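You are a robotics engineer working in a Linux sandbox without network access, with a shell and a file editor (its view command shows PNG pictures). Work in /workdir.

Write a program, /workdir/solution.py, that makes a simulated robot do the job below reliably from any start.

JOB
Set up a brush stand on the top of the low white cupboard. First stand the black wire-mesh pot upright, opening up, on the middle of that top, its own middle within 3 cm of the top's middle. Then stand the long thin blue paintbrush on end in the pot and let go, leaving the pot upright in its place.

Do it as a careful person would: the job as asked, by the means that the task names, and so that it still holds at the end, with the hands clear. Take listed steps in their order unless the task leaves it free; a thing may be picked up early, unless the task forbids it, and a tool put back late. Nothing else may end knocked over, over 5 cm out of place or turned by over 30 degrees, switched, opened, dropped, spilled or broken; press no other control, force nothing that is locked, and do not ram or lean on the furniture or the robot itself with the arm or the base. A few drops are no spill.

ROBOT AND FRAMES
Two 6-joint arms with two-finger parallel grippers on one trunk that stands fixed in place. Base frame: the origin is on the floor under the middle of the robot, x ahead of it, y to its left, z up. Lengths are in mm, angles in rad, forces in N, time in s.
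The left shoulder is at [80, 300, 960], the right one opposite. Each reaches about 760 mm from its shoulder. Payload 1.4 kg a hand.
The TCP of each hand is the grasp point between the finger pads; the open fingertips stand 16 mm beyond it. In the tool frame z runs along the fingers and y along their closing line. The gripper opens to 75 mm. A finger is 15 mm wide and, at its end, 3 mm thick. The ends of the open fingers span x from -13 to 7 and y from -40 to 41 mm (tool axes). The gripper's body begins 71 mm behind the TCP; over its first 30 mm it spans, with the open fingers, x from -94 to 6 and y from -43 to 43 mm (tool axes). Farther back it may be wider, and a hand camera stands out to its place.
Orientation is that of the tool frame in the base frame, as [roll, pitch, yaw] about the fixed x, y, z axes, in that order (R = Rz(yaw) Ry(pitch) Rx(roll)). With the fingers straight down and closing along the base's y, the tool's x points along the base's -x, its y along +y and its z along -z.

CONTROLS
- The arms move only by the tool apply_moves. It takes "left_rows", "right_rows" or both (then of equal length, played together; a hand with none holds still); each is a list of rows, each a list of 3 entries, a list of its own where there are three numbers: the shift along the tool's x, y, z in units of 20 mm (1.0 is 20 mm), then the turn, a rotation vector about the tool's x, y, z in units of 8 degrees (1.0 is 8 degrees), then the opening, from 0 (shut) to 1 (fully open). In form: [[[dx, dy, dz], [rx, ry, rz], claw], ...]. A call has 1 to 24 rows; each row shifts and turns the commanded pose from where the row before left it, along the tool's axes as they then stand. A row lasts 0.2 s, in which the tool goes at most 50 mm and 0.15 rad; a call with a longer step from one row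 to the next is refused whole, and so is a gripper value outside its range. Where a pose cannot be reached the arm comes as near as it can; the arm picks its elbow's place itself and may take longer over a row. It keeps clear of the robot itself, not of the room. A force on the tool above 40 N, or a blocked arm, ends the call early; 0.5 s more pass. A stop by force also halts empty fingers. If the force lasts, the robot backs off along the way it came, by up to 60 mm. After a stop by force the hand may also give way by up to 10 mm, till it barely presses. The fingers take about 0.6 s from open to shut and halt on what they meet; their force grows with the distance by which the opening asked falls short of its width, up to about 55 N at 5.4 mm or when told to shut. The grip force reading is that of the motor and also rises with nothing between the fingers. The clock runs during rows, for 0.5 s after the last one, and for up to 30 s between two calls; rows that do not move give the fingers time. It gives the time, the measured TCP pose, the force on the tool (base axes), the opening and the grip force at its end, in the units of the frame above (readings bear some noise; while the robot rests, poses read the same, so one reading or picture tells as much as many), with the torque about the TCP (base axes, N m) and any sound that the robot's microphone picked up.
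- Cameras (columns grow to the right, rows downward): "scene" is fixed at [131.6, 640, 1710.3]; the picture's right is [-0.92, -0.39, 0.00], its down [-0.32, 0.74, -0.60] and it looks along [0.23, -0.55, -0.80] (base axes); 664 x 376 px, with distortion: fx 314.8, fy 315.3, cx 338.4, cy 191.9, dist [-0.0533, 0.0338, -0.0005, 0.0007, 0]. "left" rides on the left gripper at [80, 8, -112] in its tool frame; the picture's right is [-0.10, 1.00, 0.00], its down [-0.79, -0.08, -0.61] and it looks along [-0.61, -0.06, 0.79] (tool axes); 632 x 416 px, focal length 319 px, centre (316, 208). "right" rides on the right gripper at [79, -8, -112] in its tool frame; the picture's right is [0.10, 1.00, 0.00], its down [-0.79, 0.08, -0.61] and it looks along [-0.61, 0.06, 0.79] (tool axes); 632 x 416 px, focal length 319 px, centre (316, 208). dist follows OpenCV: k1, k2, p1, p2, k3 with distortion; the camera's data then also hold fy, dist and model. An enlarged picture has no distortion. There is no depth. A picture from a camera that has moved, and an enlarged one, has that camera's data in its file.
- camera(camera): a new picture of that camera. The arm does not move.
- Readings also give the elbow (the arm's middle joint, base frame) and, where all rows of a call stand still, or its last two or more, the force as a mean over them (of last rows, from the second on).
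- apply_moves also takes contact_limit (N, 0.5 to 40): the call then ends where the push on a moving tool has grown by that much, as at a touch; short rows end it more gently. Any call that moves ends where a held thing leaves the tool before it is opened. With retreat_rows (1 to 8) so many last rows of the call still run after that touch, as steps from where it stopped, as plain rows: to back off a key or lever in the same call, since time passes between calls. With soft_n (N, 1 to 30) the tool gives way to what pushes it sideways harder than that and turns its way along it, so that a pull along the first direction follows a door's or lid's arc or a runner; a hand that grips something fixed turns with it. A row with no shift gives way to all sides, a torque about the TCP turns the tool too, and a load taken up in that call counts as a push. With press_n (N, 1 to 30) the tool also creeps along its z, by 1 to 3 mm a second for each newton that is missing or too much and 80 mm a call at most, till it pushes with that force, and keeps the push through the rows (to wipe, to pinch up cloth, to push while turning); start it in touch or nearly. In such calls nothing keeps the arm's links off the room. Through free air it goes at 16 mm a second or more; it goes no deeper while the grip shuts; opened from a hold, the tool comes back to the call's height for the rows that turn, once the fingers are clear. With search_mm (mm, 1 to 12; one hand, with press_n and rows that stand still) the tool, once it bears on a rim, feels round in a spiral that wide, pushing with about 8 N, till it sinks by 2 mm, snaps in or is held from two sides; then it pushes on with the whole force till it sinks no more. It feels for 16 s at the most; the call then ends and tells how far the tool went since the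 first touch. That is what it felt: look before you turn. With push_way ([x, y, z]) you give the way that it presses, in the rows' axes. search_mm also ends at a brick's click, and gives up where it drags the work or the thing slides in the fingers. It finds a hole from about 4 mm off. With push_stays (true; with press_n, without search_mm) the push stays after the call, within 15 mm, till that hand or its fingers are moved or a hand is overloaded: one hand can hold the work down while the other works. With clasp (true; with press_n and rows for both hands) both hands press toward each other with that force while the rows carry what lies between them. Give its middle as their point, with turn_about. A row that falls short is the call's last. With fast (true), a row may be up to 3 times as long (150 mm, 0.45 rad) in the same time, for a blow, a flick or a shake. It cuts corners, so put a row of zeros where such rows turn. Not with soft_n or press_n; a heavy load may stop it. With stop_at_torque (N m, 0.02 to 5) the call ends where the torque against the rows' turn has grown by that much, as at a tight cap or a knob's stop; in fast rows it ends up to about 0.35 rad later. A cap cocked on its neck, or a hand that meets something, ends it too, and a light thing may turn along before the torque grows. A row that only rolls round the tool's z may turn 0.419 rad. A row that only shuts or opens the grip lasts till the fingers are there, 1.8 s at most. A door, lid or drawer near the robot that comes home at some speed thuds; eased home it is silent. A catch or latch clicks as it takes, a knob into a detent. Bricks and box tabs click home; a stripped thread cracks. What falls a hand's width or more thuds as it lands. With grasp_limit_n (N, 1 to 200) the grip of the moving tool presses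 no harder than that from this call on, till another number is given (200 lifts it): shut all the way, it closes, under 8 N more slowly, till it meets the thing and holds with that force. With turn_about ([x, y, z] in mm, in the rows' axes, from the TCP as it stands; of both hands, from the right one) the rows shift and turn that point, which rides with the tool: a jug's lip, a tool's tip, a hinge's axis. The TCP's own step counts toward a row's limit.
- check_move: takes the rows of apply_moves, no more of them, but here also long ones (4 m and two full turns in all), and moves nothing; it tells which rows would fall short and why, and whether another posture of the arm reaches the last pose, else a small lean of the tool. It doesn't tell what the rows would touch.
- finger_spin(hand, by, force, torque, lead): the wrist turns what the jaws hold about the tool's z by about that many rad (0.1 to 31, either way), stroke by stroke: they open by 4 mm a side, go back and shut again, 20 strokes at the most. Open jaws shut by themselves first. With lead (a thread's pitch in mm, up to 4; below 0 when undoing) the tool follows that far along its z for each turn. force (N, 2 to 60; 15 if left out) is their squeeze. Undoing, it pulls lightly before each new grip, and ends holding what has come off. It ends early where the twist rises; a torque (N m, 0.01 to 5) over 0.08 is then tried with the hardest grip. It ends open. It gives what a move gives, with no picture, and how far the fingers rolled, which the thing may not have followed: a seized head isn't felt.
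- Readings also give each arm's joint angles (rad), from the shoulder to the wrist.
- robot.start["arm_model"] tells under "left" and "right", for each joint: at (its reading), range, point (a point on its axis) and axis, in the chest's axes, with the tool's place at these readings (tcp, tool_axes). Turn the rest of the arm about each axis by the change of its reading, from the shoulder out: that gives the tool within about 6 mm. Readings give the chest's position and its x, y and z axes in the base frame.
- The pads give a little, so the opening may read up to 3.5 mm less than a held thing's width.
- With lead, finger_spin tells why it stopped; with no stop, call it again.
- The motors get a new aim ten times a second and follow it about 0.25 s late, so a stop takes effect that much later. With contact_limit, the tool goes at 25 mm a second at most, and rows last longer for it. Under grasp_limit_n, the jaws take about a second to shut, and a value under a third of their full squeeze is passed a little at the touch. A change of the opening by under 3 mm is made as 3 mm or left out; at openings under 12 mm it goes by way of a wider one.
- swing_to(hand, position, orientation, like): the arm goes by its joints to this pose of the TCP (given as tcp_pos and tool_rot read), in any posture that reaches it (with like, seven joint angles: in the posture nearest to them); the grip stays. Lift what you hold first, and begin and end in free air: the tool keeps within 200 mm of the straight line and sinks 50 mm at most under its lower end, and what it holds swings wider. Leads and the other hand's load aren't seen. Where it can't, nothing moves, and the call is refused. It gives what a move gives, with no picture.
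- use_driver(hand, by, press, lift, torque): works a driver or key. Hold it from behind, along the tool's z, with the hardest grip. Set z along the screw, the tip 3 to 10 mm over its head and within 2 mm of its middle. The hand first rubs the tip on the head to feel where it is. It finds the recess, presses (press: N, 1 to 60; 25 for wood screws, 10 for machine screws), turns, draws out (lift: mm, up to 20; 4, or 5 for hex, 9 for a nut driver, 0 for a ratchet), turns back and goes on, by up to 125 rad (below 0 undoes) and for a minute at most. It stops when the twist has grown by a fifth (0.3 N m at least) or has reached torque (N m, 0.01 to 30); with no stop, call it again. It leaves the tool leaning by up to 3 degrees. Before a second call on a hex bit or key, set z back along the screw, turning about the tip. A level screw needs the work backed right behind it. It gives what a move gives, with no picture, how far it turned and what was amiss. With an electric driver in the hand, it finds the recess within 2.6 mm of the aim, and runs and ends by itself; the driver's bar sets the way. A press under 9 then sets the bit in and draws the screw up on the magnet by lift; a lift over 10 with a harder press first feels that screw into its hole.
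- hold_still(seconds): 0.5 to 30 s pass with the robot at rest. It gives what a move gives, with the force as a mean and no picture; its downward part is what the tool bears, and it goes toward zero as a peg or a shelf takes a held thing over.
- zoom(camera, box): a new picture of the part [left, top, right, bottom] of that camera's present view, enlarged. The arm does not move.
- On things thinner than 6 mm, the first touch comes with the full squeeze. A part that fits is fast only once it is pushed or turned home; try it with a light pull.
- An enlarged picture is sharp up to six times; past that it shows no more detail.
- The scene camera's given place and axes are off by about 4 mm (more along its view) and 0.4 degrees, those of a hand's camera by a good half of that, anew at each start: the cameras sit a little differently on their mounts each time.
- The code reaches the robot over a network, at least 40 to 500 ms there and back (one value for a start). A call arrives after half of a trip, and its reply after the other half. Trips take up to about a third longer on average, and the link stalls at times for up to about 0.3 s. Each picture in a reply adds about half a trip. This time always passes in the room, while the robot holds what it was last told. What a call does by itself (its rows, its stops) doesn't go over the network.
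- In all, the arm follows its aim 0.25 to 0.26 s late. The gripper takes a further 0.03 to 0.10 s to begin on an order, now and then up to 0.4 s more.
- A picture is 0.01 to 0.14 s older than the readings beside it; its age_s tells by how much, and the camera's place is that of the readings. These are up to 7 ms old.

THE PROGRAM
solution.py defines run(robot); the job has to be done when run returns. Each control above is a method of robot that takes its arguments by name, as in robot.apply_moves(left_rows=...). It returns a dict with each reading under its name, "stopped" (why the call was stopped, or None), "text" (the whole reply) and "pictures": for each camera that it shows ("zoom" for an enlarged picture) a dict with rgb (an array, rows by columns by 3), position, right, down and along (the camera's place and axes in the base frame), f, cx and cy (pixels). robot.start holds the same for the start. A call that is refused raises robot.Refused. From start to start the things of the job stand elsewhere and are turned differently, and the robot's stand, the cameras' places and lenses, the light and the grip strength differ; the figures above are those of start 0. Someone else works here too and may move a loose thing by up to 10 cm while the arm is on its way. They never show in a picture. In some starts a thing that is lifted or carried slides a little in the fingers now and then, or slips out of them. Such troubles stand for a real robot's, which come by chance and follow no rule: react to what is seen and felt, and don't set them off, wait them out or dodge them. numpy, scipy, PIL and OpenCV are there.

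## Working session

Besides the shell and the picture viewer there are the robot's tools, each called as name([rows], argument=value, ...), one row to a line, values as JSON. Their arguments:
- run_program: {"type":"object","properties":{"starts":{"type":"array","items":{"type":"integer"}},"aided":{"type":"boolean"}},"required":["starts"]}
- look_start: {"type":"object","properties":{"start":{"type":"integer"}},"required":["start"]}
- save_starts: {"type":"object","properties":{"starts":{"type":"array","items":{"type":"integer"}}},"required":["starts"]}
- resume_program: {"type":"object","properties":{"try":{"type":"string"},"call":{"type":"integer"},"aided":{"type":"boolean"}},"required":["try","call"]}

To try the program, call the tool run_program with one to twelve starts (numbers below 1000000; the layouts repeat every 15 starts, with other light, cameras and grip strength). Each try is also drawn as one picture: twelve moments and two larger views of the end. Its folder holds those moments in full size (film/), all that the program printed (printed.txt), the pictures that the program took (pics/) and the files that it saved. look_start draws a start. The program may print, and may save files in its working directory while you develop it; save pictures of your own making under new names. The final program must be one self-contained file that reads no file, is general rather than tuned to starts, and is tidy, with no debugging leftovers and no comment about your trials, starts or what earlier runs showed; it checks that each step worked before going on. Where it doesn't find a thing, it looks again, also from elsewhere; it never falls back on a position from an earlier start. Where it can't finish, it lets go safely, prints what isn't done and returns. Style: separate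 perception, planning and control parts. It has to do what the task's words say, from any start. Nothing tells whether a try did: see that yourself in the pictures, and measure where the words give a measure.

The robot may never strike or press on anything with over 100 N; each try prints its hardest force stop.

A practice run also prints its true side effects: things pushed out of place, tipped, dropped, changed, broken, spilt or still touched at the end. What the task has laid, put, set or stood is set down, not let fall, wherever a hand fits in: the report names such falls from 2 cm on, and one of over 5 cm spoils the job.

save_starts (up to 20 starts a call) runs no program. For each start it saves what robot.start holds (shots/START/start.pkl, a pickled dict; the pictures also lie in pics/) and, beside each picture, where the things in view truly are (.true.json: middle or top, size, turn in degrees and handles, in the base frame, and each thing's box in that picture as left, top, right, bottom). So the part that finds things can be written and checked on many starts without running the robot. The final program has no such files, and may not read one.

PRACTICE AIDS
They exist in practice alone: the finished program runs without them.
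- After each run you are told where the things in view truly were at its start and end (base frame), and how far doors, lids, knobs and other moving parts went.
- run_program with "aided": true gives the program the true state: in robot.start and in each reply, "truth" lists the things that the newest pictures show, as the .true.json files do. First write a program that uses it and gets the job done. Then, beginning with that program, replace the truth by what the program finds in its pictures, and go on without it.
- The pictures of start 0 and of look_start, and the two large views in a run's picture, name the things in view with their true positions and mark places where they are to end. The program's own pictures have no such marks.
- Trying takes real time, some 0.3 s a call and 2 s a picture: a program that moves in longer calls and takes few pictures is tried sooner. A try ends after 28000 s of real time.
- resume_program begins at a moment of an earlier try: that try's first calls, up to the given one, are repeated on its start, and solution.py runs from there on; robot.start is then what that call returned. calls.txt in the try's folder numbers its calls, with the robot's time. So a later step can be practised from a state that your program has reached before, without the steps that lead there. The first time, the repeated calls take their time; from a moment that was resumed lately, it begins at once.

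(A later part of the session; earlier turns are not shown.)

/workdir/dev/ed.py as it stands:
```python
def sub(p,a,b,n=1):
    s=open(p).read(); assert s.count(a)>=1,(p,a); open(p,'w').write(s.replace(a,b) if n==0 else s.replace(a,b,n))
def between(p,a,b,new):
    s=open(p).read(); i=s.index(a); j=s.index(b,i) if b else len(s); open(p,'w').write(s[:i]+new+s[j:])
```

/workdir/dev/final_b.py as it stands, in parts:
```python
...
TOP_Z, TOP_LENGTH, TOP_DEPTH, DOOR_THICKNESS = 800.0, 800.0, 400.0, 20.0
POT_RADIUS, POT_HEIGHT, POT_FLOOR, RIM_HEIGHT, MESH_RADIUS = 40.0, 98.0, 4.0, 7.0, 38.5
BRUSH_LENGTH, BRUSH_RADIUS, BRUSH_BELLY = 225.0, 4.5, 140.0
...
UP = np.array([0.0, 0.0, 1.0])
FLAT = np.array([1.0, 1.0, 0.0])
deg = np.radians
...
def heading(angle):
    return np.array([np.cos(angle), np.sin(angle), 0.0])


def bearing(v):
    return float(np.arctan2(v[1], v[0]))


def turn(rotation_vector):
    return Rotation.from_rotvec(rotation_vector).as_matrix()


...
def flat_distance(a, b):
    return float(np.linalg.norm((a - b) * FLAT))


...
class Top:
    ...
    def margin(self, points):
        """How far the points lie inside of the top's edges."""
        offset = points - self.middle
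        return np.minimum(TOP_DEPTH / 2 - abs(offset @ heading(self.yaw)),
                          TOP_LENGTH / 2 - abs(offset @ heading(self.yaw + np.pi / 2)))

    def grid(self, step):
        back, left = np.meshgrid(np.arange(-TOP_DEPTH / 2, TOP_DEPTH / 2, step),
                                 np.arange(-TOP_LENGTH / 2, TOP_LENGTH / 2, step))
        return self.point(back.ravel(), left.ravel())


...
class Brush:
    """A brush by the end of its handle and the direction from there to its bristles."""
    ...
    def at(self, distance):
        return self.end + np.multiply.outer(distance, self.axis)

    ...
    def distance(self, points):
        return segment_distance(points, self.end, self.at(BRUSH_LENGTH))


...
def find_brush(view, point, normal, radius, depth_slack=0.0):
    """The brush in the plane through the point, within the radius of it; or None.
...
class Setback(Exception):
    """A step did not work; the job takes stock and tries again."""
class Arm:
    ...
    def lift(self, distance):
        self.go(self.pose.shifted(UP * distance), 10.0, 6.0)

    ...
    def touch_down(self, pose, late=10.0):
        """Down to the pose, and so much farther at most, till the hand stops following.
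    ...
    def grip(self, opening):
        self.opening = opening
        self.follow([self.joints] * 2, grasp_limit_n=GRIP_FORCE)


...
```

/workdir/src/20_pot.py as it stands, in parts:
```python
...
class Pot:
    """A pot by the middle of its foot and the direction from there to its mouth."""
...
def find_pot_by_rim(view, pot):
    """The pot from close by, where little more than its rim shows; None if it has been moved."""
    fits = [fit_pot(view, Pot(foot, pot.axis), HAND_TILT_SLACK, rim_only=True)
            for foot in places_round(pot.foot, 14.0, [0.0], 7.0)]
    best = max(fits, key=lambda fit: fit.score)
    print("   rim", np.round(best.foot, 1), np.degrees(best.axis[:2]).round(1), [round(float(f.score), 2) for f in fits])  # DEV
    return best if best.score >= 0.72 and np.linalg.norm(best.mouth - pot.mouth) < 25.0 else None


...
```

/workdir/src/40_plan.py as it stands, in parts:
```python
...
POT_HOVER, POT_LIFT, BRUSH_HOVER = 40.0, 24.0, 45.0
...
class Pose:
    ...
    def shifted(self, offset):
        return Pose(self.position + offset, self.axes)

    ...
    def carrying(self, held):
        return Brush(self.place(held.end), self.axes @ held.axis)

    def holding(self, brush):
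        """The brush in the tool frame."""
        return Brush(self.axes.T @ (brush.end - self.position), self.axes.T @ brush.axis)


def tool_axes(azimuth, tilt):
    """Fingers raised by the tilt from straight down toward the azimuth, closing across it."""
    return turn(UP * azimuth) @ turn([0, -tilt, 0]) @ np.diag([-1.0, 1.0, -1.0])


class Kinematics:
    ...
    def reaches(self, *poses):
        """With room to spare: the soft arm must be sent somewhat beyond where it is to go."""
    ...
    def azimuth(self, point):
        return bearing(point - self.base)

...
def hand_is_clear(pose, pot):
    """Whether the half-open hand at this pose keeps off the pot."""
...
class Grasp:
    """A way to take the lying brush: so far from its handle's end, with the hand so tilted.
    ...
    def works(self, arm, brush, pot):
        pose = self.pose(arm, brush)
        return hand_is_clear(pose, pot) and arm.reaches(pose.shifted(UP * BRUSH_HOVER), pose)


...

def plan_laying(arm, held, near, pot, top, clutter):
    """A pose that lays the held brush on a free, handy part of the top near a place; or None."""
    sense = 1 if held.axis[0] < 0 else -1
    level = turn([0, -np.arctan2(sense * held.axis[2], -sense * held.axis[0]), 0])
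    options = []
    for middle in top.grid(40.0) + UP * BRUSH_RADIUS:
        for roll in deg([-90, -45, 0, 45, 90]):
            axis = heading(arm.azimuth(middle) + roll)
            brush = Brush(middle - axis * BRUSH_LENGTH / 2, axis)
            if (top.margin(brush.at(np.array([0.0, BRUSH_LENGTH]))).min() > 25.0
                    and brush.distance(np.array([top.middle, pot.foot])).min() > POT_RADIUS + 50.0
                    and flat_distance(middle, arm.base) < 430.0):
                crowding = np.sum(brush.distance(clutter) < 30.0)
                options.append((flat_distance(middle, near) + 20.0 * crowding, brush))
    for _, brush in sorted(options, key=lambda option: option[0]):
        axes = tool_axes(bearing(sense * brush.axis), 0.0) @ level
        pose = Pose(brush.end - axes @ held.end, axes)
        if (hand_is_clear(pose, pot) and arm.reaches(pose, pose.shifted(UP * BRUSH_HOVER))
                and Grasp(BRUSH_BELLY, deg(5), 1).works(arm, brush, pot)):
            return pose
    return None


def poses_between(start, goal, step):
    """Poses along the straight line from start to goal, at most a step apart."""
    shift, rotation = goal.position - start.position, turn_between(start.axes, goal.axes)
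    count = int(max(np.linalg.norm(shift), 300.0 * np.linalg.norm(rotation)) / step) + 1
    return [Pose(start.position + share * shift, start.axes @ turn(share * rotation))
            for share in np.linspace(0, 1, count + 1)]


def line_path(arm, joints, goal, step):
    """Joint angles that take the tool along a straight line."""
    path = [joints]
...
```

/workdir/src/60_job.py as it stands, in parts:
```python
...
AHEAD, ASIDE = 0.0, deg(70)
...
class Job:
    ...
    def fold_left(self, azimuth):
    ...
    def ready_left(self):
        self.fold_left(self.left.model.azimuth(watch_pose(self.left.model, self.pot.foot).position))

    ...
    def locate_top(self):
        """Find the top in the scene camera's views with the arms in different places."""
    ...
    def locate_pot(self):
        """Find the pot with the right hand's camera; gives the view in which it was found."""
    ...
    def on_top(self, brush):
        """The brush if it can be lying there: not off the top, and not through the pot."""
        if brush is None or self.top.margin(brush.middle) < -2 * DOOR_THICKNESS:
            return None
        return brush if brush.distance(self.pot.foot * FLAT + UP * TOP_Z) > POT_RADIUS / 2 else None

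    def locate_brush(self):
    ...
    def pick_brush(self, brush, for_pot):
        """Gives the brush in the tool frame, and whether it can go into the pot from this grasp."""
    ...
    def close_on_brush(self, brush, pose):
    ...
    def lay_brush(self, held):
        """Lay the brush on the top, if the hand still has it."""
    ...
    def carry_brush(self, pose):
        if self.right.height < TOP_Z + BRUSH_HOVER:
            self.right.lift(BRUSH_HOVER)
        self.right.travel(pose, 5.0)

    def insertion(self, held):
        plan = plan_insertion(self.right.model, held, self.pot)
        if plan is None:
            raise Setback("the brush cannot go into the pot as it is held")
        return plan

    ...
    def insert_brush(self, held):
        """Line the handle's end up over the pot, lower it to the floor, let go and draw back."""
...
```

```bash
cd /workdir && cat src/60_job.py
```

```text
# ---------------------------------------------------------------------------------------------
# The job
# ---------------------------------------------------------------------------------------------

ROUNDS = 16
# How far off the middle the pot may be measured: when it is first placed, and from then on.
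AIM_TOLERANCE, END_TOLERANCE = 15.0, 22.0
# Where the right and the left arm point while they keep out of the way: as a rule, and otherwise.
AHEAD, ASIDE = 0.0, deg(70)
PARKINGS = ((AHEAD, ASIDE), (deg(50), deg(-40)))


class Job:
    """The right arm does the work; the left one lends its camera and otherwise keeps aside."""

    def __init__(self, robot):
        self.right, self.left = Arm(robot, "right"), Arm(robot, "left")
        self.scene = SceneCamera(robot)
        self.first_view = self.scene.first.blanked(self.skeleton)
        self.top = self.clutter = None
        self.pot = None                      # as the right hand's camera last saw it
        self.camera_offset = np.zeros(3)     # from where the scene camera puts the pot to there
        self.pot_placed = self.brush_stands = False
        self.placings = 0

    def advance(self):
        """Take stock, and do the next thing that is not done. True when all is done."""
        if self.top is None:
            self.locate_top()
        view = self.locate_pot()
        self.brush_stands = self.check_brush(view)
        shift = self.measure_pot_shift()
        lenient = self.pot_placed or self.brush_stands or self.placings >= 3
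        self.pot_placed = np.linalg.norm(shift) < (END_TOLERANCE if lenient else AIM_TOLERANCE)
        print(f"The pot is {np.linalg.norm(shift):.0f} mm from the middle of the top.")
        if not self.pot_placed:
            if self.brush_stands or not self.clear_middle():
                self.move_pot(shift)
        elif not self.brush_stands:
            self.stand_brush()
        return self.pot_placed and self.brush_stands

    # The left arm.

    def fold_left(self, azimuth):
        arm, model = self.left, self.left.model
        if arm.is_at(folded_pose(model, azimuth)):
            return
        present = model.azimuth(arm.pose.position)
        if arm.height < TRAVEL_Z:
            arm.go(model.polar(present, 180.0, TRAVEL_Z, deg(10)))
        arm.swing(folded_pose(model, present))
        arm.swing(folded_pose(model, azimuth))

    def ready_left(self):
        self.fold_left(self.left.model.azimuth(watch_pose(self.left.model, self.pot.foot).position))

    def watch_pot(self):
        """The left hand's view of the pot and what is over it, and the pot as it sees it."""
        pose = watch_pose(self.left.model, self.pot.foot)
        if not self.left.is_at(pose):
            self.ready_left()
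            self.left.swing(pose)
        view = self.left.look()
        return view, find_pot_by_hand(view, self.pot.foot * FLAT + UP * TOP_Z, 50.0)

    # Finding things.

    @property
    def skeleton(self):
        return np.vstack([self.right.skeleton, self.left.skeleton])

    def park(self, right=AHEAD, left=ASIDE):
        self.right.travel(rest_pose(self.right.model, right))
        self.fold_left(left)

    def uncover(self, point):
        """Take the arms out of the scene camera's line of sight to the point; tells whether they are."""
        self.fold_left(ASIDE)
        for parking in PARKINGS:
            if not self.scene.sees_past(self.skeleton, point):
                self.park(*parking)
        return self.scene.sees_past(self.skeleton, point)

    def locate_top(self):
        """Find the top in the scene camera's views with the arms in different places."""
        views = [self.first_view]
        for parking in (*reversed(PARKINGS), np.mean(PARKINGS, axis=0)):
            self.park(*parking)
            views.append(self.scene.look().blanked(self.skeleton))
            if len(views) > len(PARKINGS) and (top := find_top(views)):
                self.top, self.clutter = top, find_clutter(views, top)
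                return
        raise Setback("the cupboard's top is not to be seen")

    def search_places(self):
        """Places from which the right hand's camera covers its side of the top."""
        side = np.sign((self.right.model.base - self.top.middle) @ heading(self.top.yaw + np.pi / 2))
        return [self.top.point(back, side * along)
                for along in (0.0, 160.0, 310.0) for back in (40.0, -100.0)]

    def likely_pot_places(self):
        if self.pot is not None:
            yield self.pot.foot
        for parking in PARKINGS:
            self.park(*parking)
            hint = find_pot_in_scene(self.scene.look(), self.top.grid(4.0), 0.6)
            if hint is not None:
                yield hint
        yield from self.search_places()

    def look_at(self, place):
        pose = look_pose(self.right.model, place)
        if pose is None:
            return None
        self.right.opening = FULL_OPENING
        self.right.travel(pose)
        return self.right.look()

    def locate_pot(self):
        """Find the pot with the right hand's camera; gives the view in which it was found."""
        for place in self.likely_pot_places():
            for _ in range(3):
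                view = self.look_at(place)
                pot = view and find_pot_by_hand(view, place * FLAT + UP * TOP_Z, 130.0)
                if pot is None:
                    break
                if flat_distance(pot.foot, place) < 45.0:
                    self.pot = pot
                    return view
                place = pot.foot
        self.pot_placed = self.brush_stands = False
        raise Setback("no upright pot is to be seen")

    def measure_pot_shift(self):
        """From the pot to the top's middle, both seen by the scene camera wherever it can."""
        seen = self.pot_in_scene((self.pot.foot - self.camera_offset) * FLAT + UP * TOP_Z)
        if seen is not None:
            print("   scene", (seen - self.top.middle).round(1), "offset", ((self.pot.foot - seen) * FLAT).round(1))  # DEV
            self.camera_offset = (self.pot.foot - seen) * FLAT
        return (self.top.middle + self.camera_offset - self.pot.foot) * FLAT

    def pot_in_scene(self, expected):
        """The pot's foot near this place; close to it, a partly hidden pot will do."""
        if not self.uncover(expected + UP * POT_HEIGHT / 2):
            return None
        view = self.scene.zoom(places_round(expected, 80.0, [0.0, POT_HEIGHT], 40.0))
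        seen = find_pot_in_scene(view, places_round(expected, 70.0, [0.0], 4.0), 0.6)
        if seen is None:
            seen = find_pot_in_scene(view, places_round(expected, 16.0, [0.0], 4.0), 0.35)
        return seen

    def brush_in_scene(self):
        view = self.scene.zoom(self.top.grid(40.0))
        return self.on_top(find_brush(view, self.top.middle + UP * BRUSH_RADIUS, UP, TOP_LENGTH * 0.6))

    def brush_by_hand(self, view, place):
        return self.on_top(find_brush(view, place * FLAT + UP * (TOP_Z + BRUSH_RADIUS), UP, 260.0))

    def look_for_brush(self, place):
        view = self.look_at(place)
        return view and self.brush_by_hand(view, place)

    def on_top(self, brush):
        """The brush if it can be lying there: not off the top, and not through the pot."""
        if brush is None or self.top.margin(brush.middle) < -2 * DOOR_THICKNESS:
            return None
        return brush if brush.distance(self.pot.foot * FLAT + UP * TOP_Z) > POT_RADIUS / 2 else None

    def locate_brush(self):
        for parking in PARKINGS:
            self.park(*parking)
            if brush := self.brush_in_scene():
                return brush
        for place in self.search_places():
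            if brush := self.look_for_brush(place):
                return brush
        raise Setback("the brush is not to be seen on the top")

    def check_brush(self, view):
        """Whether the brush stands in the pot, judged by both hands' cameras."""
        sighting = brush_sighting(view, self.pot)
        if sighting is None or flat_distance(self.pot.foot, self.top.middle) > 130.0:
            return False
        side_view, pot = self.watch_pot()
        return brush_is_inside(sighting, brush_sighting(side_view, pot or self.pot))

    # The pot.

    def clear_middle(self):
        """Lay the brush elsewhere if it lies where the pot is to stand; tells whether it did."""
        brush = self.brush_in_scene() or self.look_for_brush(self.top.middle)
        if brush is None or brush.distance(self.top.middle) > POT_RADIUS + 18.0:
            return False
        held, _ = self.pick_brush(brush, for_pot=False)
        self.lay_brush(held)
        return True

    def move_pot(self, shift):
        """Pinch the pot's rim, carry it low over the top by the shift and stand it down."""
        arm, model = self.right, self.right.model
        tilt = plan_pinch_tilt(model, self.pot, shift)
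        if tilt is None:
            raise Setback("the pot or the top's middle is out of reach")
        pot = self.line_up_on_pot(tilt)
        arm.go(pinch_pose(model, pot, tilt), 10.0, 2.5)
        setting = pinch_pose(model, Pot(pot.foot + shift, pot.axis), tilt)
        try:
            arm.grip(0.0)
            if not arm.holds:
                raise Setback("the fingers missed the pot's rim")
            setting.position[2] = arm.height
            arm.lift(POT_LIFT)
            arm.go(setting.shifted(UP * POT_LIFT), 20.0, 4.0)
            if not arm.holds:
                raise Setback("the pot slipped out of the fingers")
            self.pot = Pot(pot.foot + shift, UP)
            self.placings += 1
        finally:
            self.set_pot_down(setting)

    def line_up_on_pot(self, tilt):
        """Bring the open fingers over the rim; gives the pot as it is seen from there."""
        arm, pot = self.right, self.pot
        arm.opening = 44.0
        arm.travel(raised_pose(arm.model, pinch_pose(arm.model, pot, tilt)))
        for _ in range(4):
            arm.go(pinch_pose(arm.model, pot, tilt).shifted(POT_HOVER * pot.axis), 20.0, 4.0)
            pot = find_pot_by_rim(arm.look(), pot)
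            if pot is None:
                raise Setback("the pot is no longer where it was")
            if arm.miss(pinch_pose(arm.model, pot, tilt).shifted(POT_HOVER * pot.axis)) < 10.0:
                return pot
        raise Setback("the hand does not line up with the pot")

    def set_pot_down(self, pose):
        """Stand the pot down, where the hand is if it did not get to the pose; let go and rise."""
        arm = self.right
        if flat_distance(arm.pose.position, pose.position) > 15.0:
            pose = arm.pose.shifted(UP * (pose.position[2] - arm.height))
        try:
            if arm.holds:
                arm.touch_down(pose)
        finally:
            arm.grip(36.0)
            arm.lift(POT_HOVER)

    # The brush.

    def stand_brush(self):
        """Put the brush in the pot; one that lies awkwardly is first laid down a handier way."""
        for _ in range(3):
            held, direct = self.pick_brush(self.locate_brush(), for_pot=True)
            try:
                if direct:
                    self.insert_brush(held)
                    return
            finally:
                self.lay_brush(held)
        raise Setback("the brush does not come to lie so that it can be stood in the pot")

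    def plan_grasp(self, brush, for_pot):
        direct = plan_direct_grasp(self.right.model, brush, self.pot) if for_pot else None
        grasp = direct or plan_any_grasp(self.right.model, brush, self.pot, self.top)
        if grasp is None:
            raise Setback("the brush lies out of the hand's reach")
        print("   grasp", grasp, direct is not None)  # DEV
        return grasp, direct is not None

    def pick_brush(self, brush, for_pot):
        """Gives the brush in the tool frame, and whether it can go into the pot from this grasp."""
        arm = self.right
        arm.opening, grasp = 32.0, None
        for _ in range(6):
            if grasp is None:
                grasp, direct = self.plan_grasp(brush, for_pot)
                arm.travel(grasp.pose(arm.model, brush).shifted(UP * BRUSH_HOVER), 4.0)
            else:
                arm.go(grasp.pose(arm.model, brush).shifted(UP * BRUSH_HOVER), 15.0, 3.0)
            expected, brush = brush, self.brush_by_hand(arm.look(), brush.middle)
            if brush is None:
                raise Setback("the brush is no longer where it was")
            turned = brush.axis @ expected.axis < np.cos(deg(12))
            if turned or flat_distance(brush.middle, expected.middle) > 35.0:
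                grasp = None
            elif flat_distance(grasp.pose(arm.model, brush).position, arm.pose.position) < 8.0:
                return self.close_on_brush(brush, grasp.pose(arm.model, brush)), direct
        raise Setback("the hand does not line up with the brush")

    def close_on_brush(self, brush, pose):
        arm = self.right
        arm.touch_down(pose)
        if abs(pose.axes[2, 1]) > np.sin(deg(7)):
            arm.grip(16.0)
            arm.touch_down(pose)
        arm.grip(0.0)
        if not arm.holds:
            arm.grip(32.0)
            raise Setback("the fingers missed the brush")
        return pose.holding(brush)

    def lay_brush(self, held):
        """Lay the brush on the top, if the hand still has it."""
        arm = self.right
        try:
            if arm.holds:
                here = arm.pose.carrying(held).middle
                pose = plan_laying(arm.model, held, here, self.pot, self.top, self.clutter)
                if pose is None:
                    raise Setback("there is no free place for the brush")
                self.fold_left(ASIDE)
                self.carry_brush(pose.shifted(UP * BRUSH_HOVER))
                arm.touch_down(pose)
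                arm.grip(28.0)
                arm.lift(BRUSH_HOVER)
        finally:
            if not arm.holds:
                arm.opening = max(arm.opening, 28.0)

    def carry_brush(self, pose):
        if self.right.height < TOP_Z + BRUSH_HOVER:
            self.right.lift(BRUSH_HOVER)
        self.right.travel(pose, 5.0)

    def insertion(self, held):
        plan = plan_insertion(self.right.model, held, self.pot)
        if plan is None:
            raise Setback("the brush cannot go into the pot as it is held")
        return plan

    def measure_held(self, held):
        """The brush in the tool frame, from where the left hand's camera sees it against the pot.

        Also gives the pot as that camera sees it.
        """
        view, pot = self.watch_pot()
        if pot is None or flat_distance(pot.mouth, self.pot.mouth) > 55.0:
            raise Setback("the pot is no longer where it was")
        pose = self.right.pose
        between_fingers = pose.place(held.middle * [1, 0, 1])
        brush = find_brush(view.aligned(pot, self.pot), between_fingers, pose.axes[:, 1], 160.0, 6.0)
        if brush is None or brush.axis[2] < 0 or not self.right.holds:
            raise Setback("the brush is not to be seen in the hand")
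        held = pose.holding(brush)
        print("   held", held.end.round(1), held.axis.round(2))  # DEV
        return held, pot

    def insert_brush(self, held):
        """Line the handle's end up over the pot, lower it to the floor, let go and draw back."""
        arm, plan = self.right, self.insertion(held)
        self.ready_left()
        self.carry_brush(plan.before)
        try:
            for _ in range(3):
                arm.go(plan.over, 20.0, 4.0)
                held, watched_pot = self.measure_held(held)
                plan = self.insertion(held)
                if flat_distance(arm.pose.carrying(held).end, self.pot.mouth) < 12.0:
                    break
            else:
                raise Setback("the brush does not line up with the pot")
            arm.go(plan.inside, 10.0, 6.0)
            arm.touch_down(plan.standing, 3.0)
            if brush_sighting(self.left.look(), watched_pot) is None:
                raise Setback("the brush did not go into the pot")
        except Setback:
            if arm.holds:
                arm.go(plan.over, 10.0)
            arm.go(plan.before)
            raise
        arm.grip(40.0)
        arm.go(arm.pose.shifted(45.0 * UP - 70.0 * arm.model.outward(self.pot.foot)), 15.0)

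    def finish(self):
        """Let go of anything still held, as low as the hand gets, and take both hands away."""
        arm = self.right
        if arm.holds:
            arm.touch_down(arm.pose.shifted(UP * (TOP_Z + FINGERTIP - arm.height)))
            arm.grip(36.0)
        self.park()


def run(robot):
    job = Job(robot)
    for _ in range(ROUNDS):
        try:
            if job.advance():
                break
        except Setback as setback:
            print(f"Setback: {setback}.")
    try:
        job.finish()
    except Setback as setback:
        print(f"The hands are not clear: {setback}.")
    if not job.pot_placed:
        print("Not done: the pot does not stand on the middle of the top.")
    if not job.brush_stands:
        print("Not done: the brush does not stand in the pot.")
    if job.pot_placed and job.brush_stands:
        print("Done: the pot stands on the middle of the top with the brush in it.")
```

```bash
cd /workdir && cat dev/t_302.py dev/t_rim.py dev/load.py dev/build.sh dev/brief.sh dev/resume_tail.py; ls dev; ls runs | tail -30; cat runs/018_start302/printed.txt | head -40; head -60 runs/018_start302/calls.txt
```

```text
exec(open('/workdir/dev/load.py').read())
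def loadv(f):
    d=json.load(open(f+'.json')); d['rgb']=cv2.imread(f+'.png')[...,::-1]; return View(d)
P='/workdir/runs/018_start302/pics/'; Q='/workdir/runs/018_start301/pics/'
top=Top(np.array([565.,100,800]),0.)
b=find_brush(loadv(P+'059_zoom'),top.middle+UP*4.5,UP,480.)
for n in ('043','045','062','074'):
    v=loadv(P+n+'_right'); print(n,v.position,v.axes[2].round(2))
    for slack in (0.,6.,12.): find_brush(v,b.middle,UP,260.,slack)
print('301')
v=loadv(Q+'015_right'); pot=find_pot_by_hand(v,np.array([570.,14,800]),130.)
ims=[]
for n in ('022','025'):
    v=loadv(Q+n+'_right'); print(v.position); pot=find_pot_by_rim(v,pot); im=bgr(v)
    for q in v.project(pot_outline(pot.foot[None],pot.axis,v.position,40,True)[0][0]): cv2.circle(im,(int(q[0]),int(q[1])),2,(0,255,0),-1)
    ims.append(im)
v=loadv(Q+'044_right'); find_pot_by_hand(v,np.array([540.,0,800]),130.)
cv2.imwrite('/workdir/pics/m.png',np.hstack(ims))
exec(open('/workdir/dev/load.py').read())
def loadv(f):
    d=json.load(open(f+'.json')); d['rgb']=cv2.imread(f+'.png')[...,::-1]; return View(d)
P=lambda f,t: Pot(np.array(f),unit(np.r_[deg(t),1.]))
S={'009_start8':(P([578.2,-119.6,796.7],[1.6,.7]),[15,18,26,29,38,47,49,57]),'009_start8 ':(P([572.7,163.7,799.2],[2,1.2]),[82]),'009_start8  ':(P([571.5,153.7,799.2],[1.5,.5]),[109,115]),
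'009_start6':(P([466.1,-224.7,814.7],[-2.6,-2.9]),[16,18,26,28,49]),'009_start2':(P([492.5,-181.6,784.4],[2.2,2.5]),[16,18]),'009_start0':(P([548.7,-107.6,803.9],[.1,-1.3]),[15]),'009_start0 ':(P([531.3,106.9,807.2],[1,-1.2]),[41]),
'005_start7':(P([544.1,-164.4,804.7],[-2.7,.9]),[13,16]),'006_start2':(P([542.4,71.6,785],[2,3]),[137])}
if len(sys.argv)>1: RIM_HEIGHT=float(sys.argv[1])
out=[]
for r,(prior,ns) in S.items():
    for n in ns:
        v=loadv(f'/workdir/runs/{r.strip()}/pics/{n:03d}_right'); print(r.strip(),n,end=''); p=find_pot_by_rim(v,prior)
        im=bgr(v)
        if p:
            for q in v.project(pot_outline(p.foot[None],p.axis,v.position,40,True)[0][0]): cv2.circle(im,(int(q[0]*16),int(q[1]*16)),12,(0,255,0),-1,cv2.LINE_AA,4)
        f=f'/tmp/q{len(out)}.png'; cv2.imwrite(f,im[:200,250:]); out.append(f)
import subprocess; subprocess.run(['python','/workdir/dev/mont.py','5','1','/tmp/m.png']+out)
import glob,pickle,json,sys,time
sys.path.insert(0,'/workdir/dev')
from mont import mont
for _f in sorted(glob.glob('/workdir/src/*.py')): exec(compile(open(_f).read(),_f,'exec'))
np.set_printoptions(precision=1,suppress=True,linewidth=200,sign=' ')
def truth(s):
    seen={}
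    for c in ['scene','left','right']:
        for t in json.load(open(f'/workdir/shots/{s}/pics/000_{c}.true.json'))['things']: seen.setdefault(t['name'],t)
    return seen
def goal(T):
    st=T['stapler']['centre']; return np.array([round((st[0]-115)/5)*5,round((st[1]+290)/5)*5,800.])
def pose(r,h): return np.array(r[h+'_tcp_pos']),Rotation.from_euler('xyz',r[h+'_tool_rot']).as_matrix()
def drawpot(im,v,p):
    for q in v.project(pot_outline(p.foot[None],p.axis,v.position,40)[0][0]): cv2.circle(im,(int(q[0]*16),int(q[1]*16)),12,(0,255,0),-1,cv2.LINE_AA,4)
def bgr(v): return v.rgb[...,::-1].astype(np.uint8).copy()
#!/bin/bash
# dev build keeps the DEV lines; "final" drops them
cd /workdir
if [ "$1" = final ]; then cat src/*.py | grep -v '# DEV$' > solution.py; else cat src/*.py dev/tail.py > solution.py; fi
python -c "import ast,sys; ast.parse(open('/workdir/solution.py').read())" && wc -l solution.py
#!/bin/bash
# non-move lines of the given runs
for r in "$@"; do echo "== $r $(tail -1 /workdir/runs/$r/calls.txt)"; grep -v "^ *[0-9.]* [lr] .* lag \(\[[^]]*\]\)\? *$" /workdir/runs/$r/detail.txt | cut -c1-${W:-170}; done


_run3 = run


class _Resumed:
    def __init__(self, robot):
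        self._robot = robot
        self.start = dict(robot.start)
        self.start.setdefault("arm_model", {'left': {'at': [0.00524, 0.46653, 0.0, 1.62647, 1.04947, 1.57795, -0.00349], 'range': [[-2.58309, 3.01942], [-1.53589, 2.05949], [0.0, 0.0], [0.03491, 3.05433], [-1.53589, 1.53589], [0.03491, 3.10669], [-2.05949, 2.05949]], 'point': [[60.0, 300.0, -40.9], [80.0, 299.9, 0.0], [80.0, 299.9, 0.0], [198.8, 299.2, 235.8], [441.0, 298.0, 165.5], [480.4, 297.8, 91.5], [440.9, 298.2, 56.2]], 'axis': [[0.0, 0.0, -1.0], [0.0053, 1.0, 0.0], [0.0, 0.0, 0.0], [0.0053, 1.0, 0.0], [0.0053, 1.0, 0.0], [1.0, -0.0053, -0.001], [0.001, -0.0072, 1.0]], 'slides': [False, False, False, False, False, False, False], 'tcp': [396.8, 299.6, -74.7], 'tool_axes': [[-1.0, 0.0088, 0.0011], [0.0088, 0.9999, 0.0071], [-0.001, 0.0072, -1.0]]}, 'right': {'at': [-0.00471, 0.46705, 0.0, 1.62944, 1.04563, 1.56416, -0.00454], 'range': [[-2.58309, 3.01942], [-1.53589, 2.05949], [0.0, 0.0], [0.03491, 3.05433], [-1.53589, 1.53589], [0.03491, 3.10669], [-2.05949, 2.05949]], 'point': [[60.0, -300.0, -40.9], [80.0, -300.1, 0.0], [80.0, -300.1, 0.0], [198.9, -300.6, 235.7], [440.9, -301.8, 164.6], [480.3, -302.0, 90.6], [440.8, -301.6, 55.3]], 'axis': [[0.0, 0.0, 1.0], [0.0047, 1.0, 0.0], [0.0, 0.0, 0.0], [0.0047, 1.0, 0.0], [0.0047, 1.0, 0.0], [-1.0, 0.0047, 0.0007], [-0.0007, 0.0066, -1.0]], 'slides': [False, False, False, False, False, False, False], 'tcp': [396.7, -300.7, -75.6], 'tool_axes': [[-1.0, 0.0002, 0.0007], [0.0002, 1.0, 0.0066], [-0.0007, 0.0066, -1.0]]}})
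        if "scene" not in self.start.get("pictures", {}):
            self.start["pictures"] = robot.camera(camera="scene")["pictures"]

    def __getattr__(self, name):
        return getattr(self._robot, name)


def run(robot):
    print("Keys", list(robot.start))
    _run3(_Resumed(robot))
aided.py
base.py
brief.sh
build.sh
ed.py
final_a.py
final_b.py
lag.py
load.py
mont.py
ortho.py
resume_tail.py
showlog.py
src_012
t_302.py
t_brush.py
t_held.py
t_park.py
t_plan.py
t_pot.py
t_pre.py
t_rim.py
t_scene.py
t_top.py
t_top2.py
t_top3.py
tail.py
013_start107
013_start108
013_start109
013_start110
013_start111
016_start110
016_start202
016_start203
016_start207
016_start215
016_start216
016_start219
016_start222
016_start228
016_start231
016_start236
016_start239
017_start110
018_start300
018_start301
018_start302
018_start303
018_start304
018_start305
018_start306
018_start307
018_start308
018_start309
018_start310
018_start311
The pot is 276 mm from the middle of the top.
Setback: the right arm was stopped: stopped in row 8 (right hand): the held thing left the tool; the commanded pose is now the measured one.
The pot is 177 mm from the middle of the top.
Setback: there is no free place for the brush.
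The pot is 177 mm from the middle of the top.
Setback: the brush is no longer where it was.
The pot is 177 mm from the middle of the top.
Setback: the brush is no longer where it was.
The pot is 177 mm from the middle of the top.
Setback: the brush is no longer where it was.
The pot is 177 mm from the middle of the top.
Setback: the brush is no longer where it was.
The pot is 177 mm from the middle of the top.
Setback: the brush is no longer where it was.
The pot is 177 mm from the middle of the top.
Setback: the brush is no longer where it was.
The pot is 177 mm from the middle of the top.
Setback: the brush is no longer where it was.
The pot is 177 mm from the middle of the top.
Setback: the brush is no longer where it was.
The pot is 177 mm from the middle of the top.
Setback: the brush is no longer where it was.
The pot is 177 mm from the middle of the top.
Setback: the brush is no longer where it was.
The pot is 177 mm from the middle of the top.
Setback: the brush is no longer where it was.
The pot is 177 mm from the middle of the top.
Setback: the brush is no longer where it was.
The pot is 177 mm from the middle of the top.
Setback: the brush is no longer where it was.
The pot is 177 mm from the middle of the top.
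Setback: the brush is no longer where it was.
Not done: the pot does not stand on the middle of the top.
Not done: the brush does not stand in the pot.
1 1.4 s apply_moves
2 4.5 s apply_moves
3 6.5 s apply_moves
4 8.5 s apply_moves
5 10.7 s apply_moves
6 10.8 s camera
7 13.5 s apply_moves
8 18.5 s apply_moves
9 18.6 s camera
10 29.7 s camera
11 32.7 s apply_moves
12 32.8 s camera
13 34.1 s zoom
14 34.6 s zoom
15 36.5 s apply_moves
16 37.5 s apply_moves
17 37.6 s camera
18 41.1 s apply_moves
19 41.9 s apply_moves
20 42.7 s apply_moves
21 45.8 s apply_moves
22 47.0 s apply_moves
23 47.9 s apply_moves
24 50.7 s apply_moves
25 51.7 s apply_moves
26 53.3 s apply_moves
27 56.1 s apply_moves
28 56.2 s camera
29 58.7 s apply_moves
30 58.8 s camera
31 60.4 s zoom
32 60.8 s zoom
33 63.7 s apply_moves
34 65.3 s apply_moves
35 65.4 s camera
36 66.6 s apply_moves
37 66.7 s camera
38 68.4 s apply_moves
39 69.2 s apply_moves
40 70.1 s apply_moves
41 70.9 s apply_moves
42 71.7 s apply_moves
43 74.5 s apply_moves
44 76.7 s apply_moves
45 78.6 s apply_moves
46 78.7 s camera
47 79.7 s zoom
48 80.4 s zoom
49 82.6 s apply_moves
50 84.2 s apply_moves
51 84.3 s camera
52 86.0 s apply_moves
53 87.8 s apply_moves
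54 88.0 s camera
55 89.3 s zoom
56 90.0 s zoom
57 92.4 s apply_moves
58 94.0 s apply_moves
59 94.9 s apply_moves
60 95.7 s apply_moves
```

View /workdir/runs/018_start302/film.png

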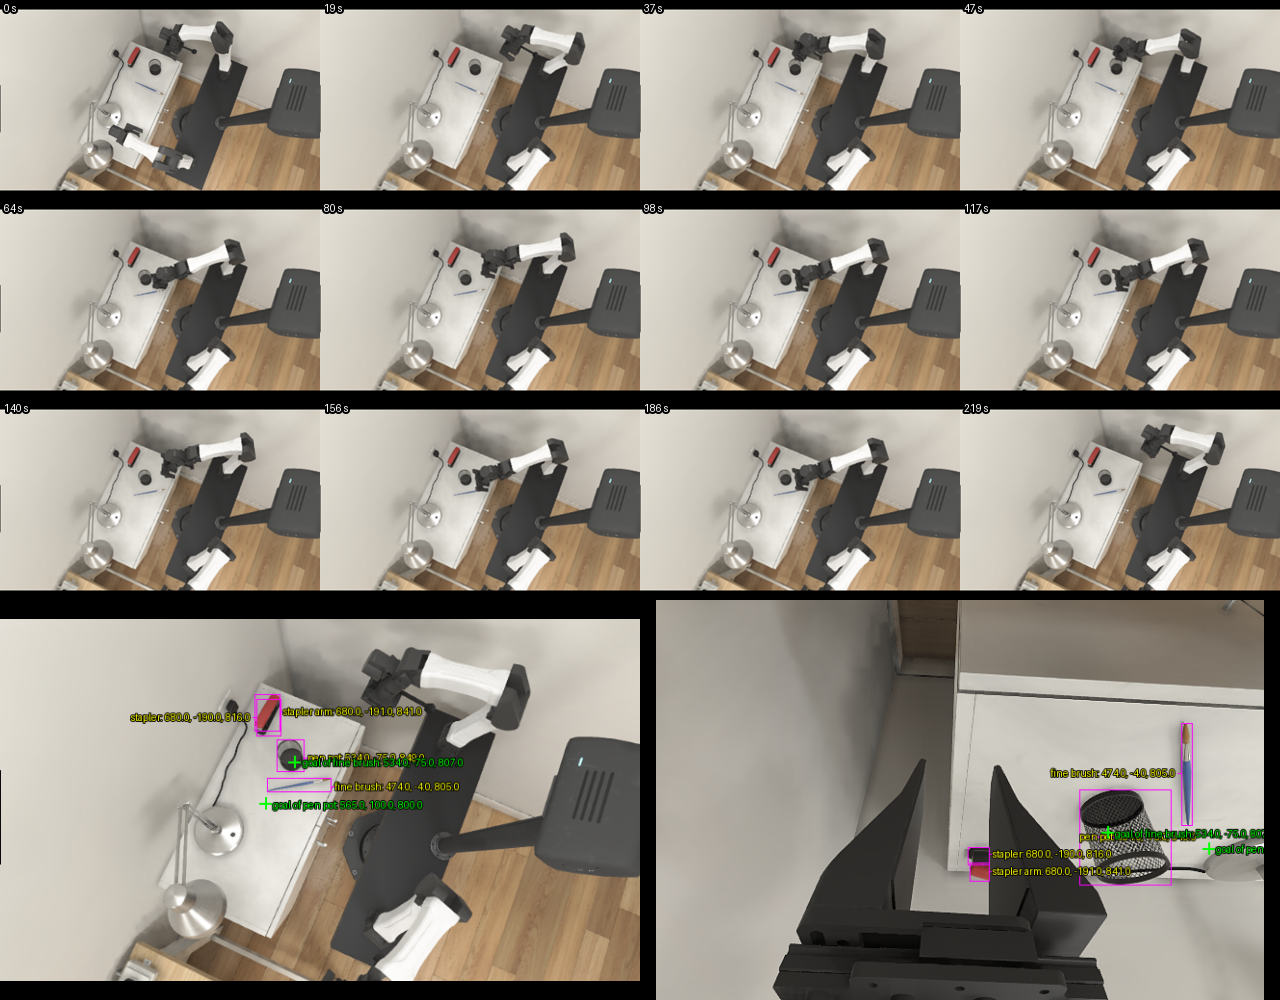

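```bash
cd /workdir && python - <<'E'
import glob,re
rows=[]
for f in sorted(glob.glob('runs/01[0-7]*/detail.txt')+glob.glob('runs/009*/detail.txt')):
    last=None
    for l in open(f):
        m=re.search(r'(pot|rim) \[([^\]]*)\] \[([^\]]*)\] \[([^\]]*)\]',l)
        if m:
            p=[float(x) for x in m[2].split()]; t=[float(x) for x in m[3].split()]; s=max(float(x) for x in m[4].split(','))
            if m[1]=='rim': rows.append((s,f.split('/')[1],p,t,last))
            if m[1]=='rim' or abs(t[0])+abs(t[1])>0.6: last=(p,t)
rows.sort(key=lambda r:r[0])
print(len(rows))
for r in rows[:30]: print(r)
import numpy as np
print(np.sort([np.hypot(*r[3]) for r in rows if r[0]>0.85])[-12:])
E
cat dev/ed.py; cat dev/t_plan.py
```

```text
74
(0.36, '016_start219', [552.9, -27.5, 810.9], [-0.1, 2.3], ([561.3, -12.0, 814.9], [-0.7, 0.2]))
(0.37, '016_start239', [450.9, -116.8, 804.0], [8.3, 1.4], ([448.2, -127.2, 826.4], [-0.5, -0.2]))
(0.38, '010_start26', [501.3, 12.9, 791.5], [5.4, -2.7], ([504.6, 12.2, 784.9], [4.7, -2.0]))
(0.38, '010_start29', [438.8, -125.8, 812.5], [8.4, -3.7], ([467.2, -129.1, 807.7], [1.8, 1.5]))
(0.4, '016_start207', [450.8, 41.5, 797.7], [9.9, -4.3], ([466.5, 30.6, 798.0], [1.4, -1.2]))
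(0.42, '012_start44', [441.7, -146.3, 809.1], [9.8, 2.9], ([469.1, -126.9, 808.0], [0.3, 0.4]))
(0.43, '010_start18', [453.0, -153.6, 813.5], [1.4, 2.3], ([465.8, -140.9, 815.9], [-2.1, -0.1]))
(0.43, '011_start27', [459.3, -17.8, 816.7], [3.9, 9.5], ([466.0, 30.7, 798.7], [1.0, -0.8]))
(0.49, '011_start20', [478.4, -219.0, 803.8], [14.3, -3.5], ([510.6, -197.3, 794.9], [4.1, 0.4]))
(0.52, '012_start37', [553.7, -151.3, 808.3], [-1.6, 4.3], ([551.7, -162.5, 805.6], [-0.2, 2.6]))
(0.52, '016_start228', [454.9, -150.7, 813.7], [4.7, 2.0], ([467.6, -137.5, 816.3], [-2.1, -0.6]))
(0.53, '016_start202', [555.7, -139.7, 795.9], [6.5, 1.8], ([546.7, -165.6, 804.0], [-0.4, 2.4]))
(0.8, '011_start26', [505.2, 47.8, 771.9], [14.9, -9.9], ([504.3, 12.7, 784.6], [4.9, -1.9]))
(0.82, '011_start26', [467.6, -6.7, 791.4], [3.0, -4.9], ([467.3, -6.0, 800.3], [0.8, 0.1]))
(0.83, '010_start26', [508.5, 85.4, 792.1], [3.6, -4.6], ([503.0, 76.5, 784.6], [4.9, -1.7]))
(0.85, '016_start215', [515.4, -204.4, 795.6], [2.3, -0.3], ([512.5, -197.1, 792.4], [2.9, -0.2]))
(0.86, '010_start20', [514.4, -205.3, 798.4], [2.4, -0.4], ([511.3, -196.8, 795.0], [3.2, -0.3]))
(0.86, '016_start110', [517.3, -203.4, 793.7], [2.3, -0.6], ([514.8, -196.9, 790.1], [2.7, -0.7]))
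(0.89, '010_start22', [545.3, -181.4, 801.6], [-1.2, 2.9], ([543.6, -167.7, 803.4], [-0.6, 2.5]))
(0.92, '010_start21', [465.7, -230.8, 811.5], [-2.4, -2.3], ([468.5, -227.6, 816.1], [-1.5, -1.5]))
(0.93, '010_start22', [543.7, -181.0, 801.4], [-1.2, 2.9], ([545.3, -181.4, 801.6], [-1.2, 2.9]))
(0.93, '012_start36', [462.7, -235.5, 812.0], [-2.1, -2.2], ([465.9, -229.3, 815.1], [-2.1, -2.6]))
(0.93, '016_start231', [461.5, -236.4, 810.4], [-2.1, -2.1], ([464.2, -229.8, 812.7], [-2.3, -2.9]))
(0.94, '016_start216', [461.3, -234.9, 809.7], [-2.2, -2.3], ([465.7, -229.4, 811.8], [-4.6, -3.4]))
(0.95, '011_start20', [543.9, -120.9, 798.7], [2.2, -0.3], ([540.6, -113.1, 794.6], [2.5, -0.2]))
(0.95, '011_start25', [449.0, -189.7, 806.0], [-1.0, 2.7], ([450.2, -180.9, 808.3], [-0.6, 1.7]))
(0.96, '010_start25', [449.9, -188.6, 805.6], [-1.2, 2.4], ([450.3, -181.2, 808.4], [-0.6, 1.9]))
(0.96, '011_start8', [579.2, -126.2, 798.0], [1.5, 1.0], ([577.8, -119.7, 796.6], [2.2, 1.1]))
(0.96, '012_start38', [580.1, -126.0, 795.2], [1.7, 0.5], ([576.9, -121.7, 794.4], [2.7, 1.2]))
(0.97, '010_start28', [591.2, -80.4, 808.9], [-0.4, -2.5], ([595.1, -79.8, 811.7], [-0.8, -2.6]))
[3.16227766 3.18276609 3.32415403 3.57770876 3.66742416 3.96232255
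 4.8259714  4.90917508 5.3712196  5.42309875 5.55427763 5.64623769]
def sub(p,a,b,n=1):
    s=open(p).read(); assert s.count(a)>=1,(p,a); open(p,'w').write(s.replace(a,b) if n==0 else s.replace(a,b,n))
def between(p,a,b,new):
    s=open(p).read(); i=s.index(a); j=s.index(b,i) if b else len(s); open(p,'w').write(s[:i]+new+s[j:])
exec(open('/workdir/dev/load.py').read())
for s in range(15):
    st=pickle.load(open(f'shots/{s}/start.pkl','rb')); T=truth(s); g=goal(T); K=Kinematics(st,'right'); KL=Kinematics(st,'left'); top=Top(g,0.)
    t0=time.time()
    pot=Pot(np.array(T['pen pot']['centre'])-49*UP,UP); a=heading(np.radians(T['fine brush']['yaw'])); b=Brush(np.array(T['fine brush']['centre'])*FLAT+804.5*UP-112.5*a,a)
    tilt=plan_pinch_tilt(K,pot,(g-pot.foot)*FLAT); pg=Pot(g,UP)
    lt=[round(np.degrees(np.arccos(-look_pose(K,p).axes[2,2]))) for p in(pot.foot,g)]
    gr=plan_direct_grasp(K,b,pg); out=''
    if gr is None:
        gr=plan_any_grasp(K,b,pg,top); held=gr.pose(K,b).holding(b); lay=plan_laying(K,held,b.middle,pg,top,np.zeros((0,3)))
        b2=lay.carrying(held); out=f'relay {gr} -> {(b2.middle-g).round()} {b2.axis.round(2)}'; b=b2; gr=plan_direct_grasp(K,b,pg)
    held=gr.pose(K,b).holding(b); ins=plan_insertion(K,held,pg)
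    lean=[round(np.degrees(np.arccos(p.carrying(held).axis[2]))) for p in(ins.over,ins.standing)]
    print(s,g[:2],'look',lt,'pinch',round(np.degrees(tilt)),'grasp',gr.distance,round(np.degrees(gr.tilt)),'lean',lean,'watch',KL.reaches(watch_pose(KL,g),folded_pose(KL,0)),K.reaches(rest_pose(K)),out,f'{time.time()-t0:.1f}s')
```

```bash
cd /workdir && cp -r src dev/src_018 && python - <<'E'
exec(open('dev/ed.py').read())
sub('src/20_pot.py','''    return best if best.score >= 0.72 and np.linalg.norm(best.mouth - pot.mouth) < 25.0 else None
''','''    unmoved = np.linalg.norm(best.mouth - pot.mouth) < 25.0 and best.axis @ pot.axis > np.cos(deg(7))
    return best if best.score >= 0.75 and unmoved else None
''')
between('src/40_plan.py','def plan_laying','def poses_between','''def plan_laying(arm, held, near, pot, top, clutter):
    """A pose that lays the held brush on a free part of the top near a place, or None.

    It is a handy one to take the brush from again, if the arm reaches any such.
    """
    sense = 1 if held.axis[0] < 0 else -1
    level = turn([0, -np.arctan2(sense * held.axis[2], -sense * held.axis[0]), 0])
    pots = (pot, Pot(top.middle, UP))
    options = []
    for middle in top.grid(40.0) + UP * BRUSH_RADIUS:
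        for roll in deg(np.arange(-180, 180, 45)):
            axis = heading(arm.azimuth(middle) + roll)
            brush = Brush(middle - axis * BRUSH_LENGTH / 2, axis)
            if (top.margin(brush.at(np.array([0.0, BRUSH_LENGTH]))).min() > 25.0
                    and min(brush.distance(each.foot) for each in pots) > POT_RADIUS + 50.0
                    and flat_distance(middle, arm.base) < 480.0):
                crowding = np.sum(brush.distance(clutter) < 30.0)
                options.append((flat_distance(middle, near) + 20.0 * crowding, brush))
    makeshift = None
    for _, brush in sorted(options, key=lambda option: option[0]):
        handy = (flat_distance(brush.middle, arm.base) < 430.0
                 and all(Grasp(BRUSH_BELLY, deg(5), 1).works(arm, brush, each) for each in pots))
        axes = tool_axes(bearing(sense * brush.axis), 0.0) @ level
        pose = Pose(brush.end - axes @ held.end, axes)
        if ((handy or makeshift is None) and hand_is_clear(pose, pot)
                and arm.reaches(pose, pose.shifted(UP * BRUSH_HOVER))):
            if handy:
                return pose
            makeshift = pose
    return makeshift


''')
J='src/60_job.py'
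sub(J,'''        self.pot_placed = self.brush_stands = False
        self.placings = 0
''','''        self.held = self.taken_at = None     # the brush in the tool frame, and the tool as it took it
        self.pot_placed = self.brush_stands = False
        self.placings = 0
''')
sub(J,'''            self.locate_top()
        view = self.locate_pot()
''','''            self.locate_top()
        self.lay_brush()
        view = self.locate_pot()
''')
sub(J,'''        return self.on_top(find_brush(view, place * FLAT + UP * (TOP_Z + BRUSH_RADIUS), UP, 260.0))
''','''        """The brush near a place; if a slanting view stretches it, some slack in depth is allowed."""
        level = UP * (TOP_Z + BRUSH_RADIUS)
        for depth_slack in (0.0, 6.0):
            if brush := find_brush(view, place * FLAT + level, UP, 260.0, depth_slack):
                return self.on_top(Brush(brush.end * FLAT + level, brush.axis))
        return None
''')
sub(J,'''        held, _ = self.pick_brush(brush, for_pot=False)
        self.lay_brush(held)
''','''        self.pick_brush(brush, for_pot=False)
        self.lay_brush()
''')
sub(J,'''            held, direct = self.pick_brush(self.locate_brush(), for_pot=True)
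            try:
                if direct:
                    self.insert_brush(held)
                    return
            finally:
                self.lay_brush(held)
''','''            if self.pick_brush(self.locate_brush(), for_pot=True):
                self.insert_brush()
                return
            self.lay_brush()
''')
sub(J,'''        """Gives the brush in the tool frame, and whether it can go into the pot from this grasp."""
''','''        """Take the lying brush; tells whether it can go into the pot from this grasp."""
''')
sub(J,'''                return self.close_on_brush(brush, grasp.pose(arm.model, brush)), direct
''','''                self.close_on_brush(brush, grasp.pose(arm.model, brush))
                return direct
''')
sub(J,'''        arm.grip(0.0)
        if not arm.holds:
            arm.grip(32.0)
            raise Setback("the fingers missed the brush")
        return pose.holding(brush)
''','''        self.held, self.taken_at = pose.holding(brush), pose
        arm.grip(0.0)
        if not arm.holds:
            arm.grip(32.0)
            raise Setback("the fingers missed the brush")
''')
between(J,'    def lay_brush','    def carry_brush','''    def lay_brush(self):
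        """Lay the brush down if the hand has it: in a free place, or else back where it was."""
        arm = self.right
        if self.held is not None and arm.holds:
            here = arm.pose.carrying(self.held).middle
            pose = plan_laying(arm.model, self.held, here, self.pot, self.top, self.clutter)
            pose = pose or self.taken_at
            self.fold_left(ASIDE)
            self.carry_brush(pose.shifted(UP * BRUSH_HOVER))
            arm.touch_down(pose)
            arm.grip(28.0)
            arm.lift(BRUSH_HOVER)
        self.held = None

''')
sub(J,'''    def insert_brush(self, held):
''','''    def insert_brush(self):
''')
sub(J,'''        arm, plan = self.right, self.insertion(held)
        self.ready_left()
''','''        arm, held = self.right, self.held
        plan = self.insertion(held)
        self.ready_left()
''')
E
grep -n "opening" src/60_job.py; cat dev/tail.py
```

```text
120:        self.right.opening = FULL_OPENING
234:        arm.opening = 44.0
279:        arm.opening, grasp = 32.0, None


def dev_move(arm, path, aim, last):
    import inspect
    r = arm.reading
    names = [f.function for f in inspect.stack()[2:7] if f.function not in ('straight', "run", "<module>", "advance")]
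    known = ('time_s','tcp_pos','tool_rot','ft_force','torque','width','finger_force','joint angles','elbow','chest position','chest axes','stops so far')
    extra = [l for l in r['text'].split('\n') if l.split(':')[0].replace('left_','').replace('right_','') not in known and 'joints allow' not in l and 'mean force' not in l]
    print(f"{r['time_s']:6.1f}", arm.side[0], "<".join(names), "to", path[-1].position.round().astype(int).tolist(), "err", (arm.pose.position - path[-1].position).round().astype(int).tolist(),
          "Fz", round(r[arm.side + '_ft_force'][2]), "w", r[arm.side + '_width'], "lag", np.degrees(aim - arm.joints).round(1).tolist() if last else "", extra or "")


_run = run


def run(robot):
    """Keeps the reply of run_program short: the details go to a file."""
    import contextlib, io, traceback
    text = io.StringIO()
    try:
        with contextlib.redirect_stdout(text):
            _run(robot)
    finally:
        open("detail.txt", "w").write(text.getvalue())
        for line in text.getvalue().split("\n"):
            if line[:1].isalpha() or "['" in line or '["' in line:
                print(line[-230:])


class _Spy:
    """Keeps the last truth of an aided run."""
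    def __init__(self, robot):
        self._robot, self.truth = robot, None

    def __getattr__(self, name):
        value = getattr(self._robot, name)
        if name not in ("camera", "zoom"):
            return value

        def call(**k):
            reply = value(**k)
            self.truth, self.picture = reply.get("truth"), reply["pictures"]
            return reply
        return call


_measure, _dumps, _run2 = Job.measure_held, [], run


def _measure_held(self, held):
    import pickle
    before = held
    held, pot = _measure(self, held)
    spy = self.right.robot
    if spy.truth:
        _dumps.append(dict(picture=spy.picture["left"], truth=spy.truth, pose=(self.right.pose.position, self.right.pose.axes), before=(before.end, before.axis),
                           held=(held.end, held.axis), pot=(self.pot.foot, self.pot.axis), seen=(pot.foot, pot.axis)))
        pickle.dump(_dumps, open("held.pkl", "wb"))
    return held, pot


Job.measure_held = _measure_held


def run(robot):
    _run2(_Spy(robot))
```

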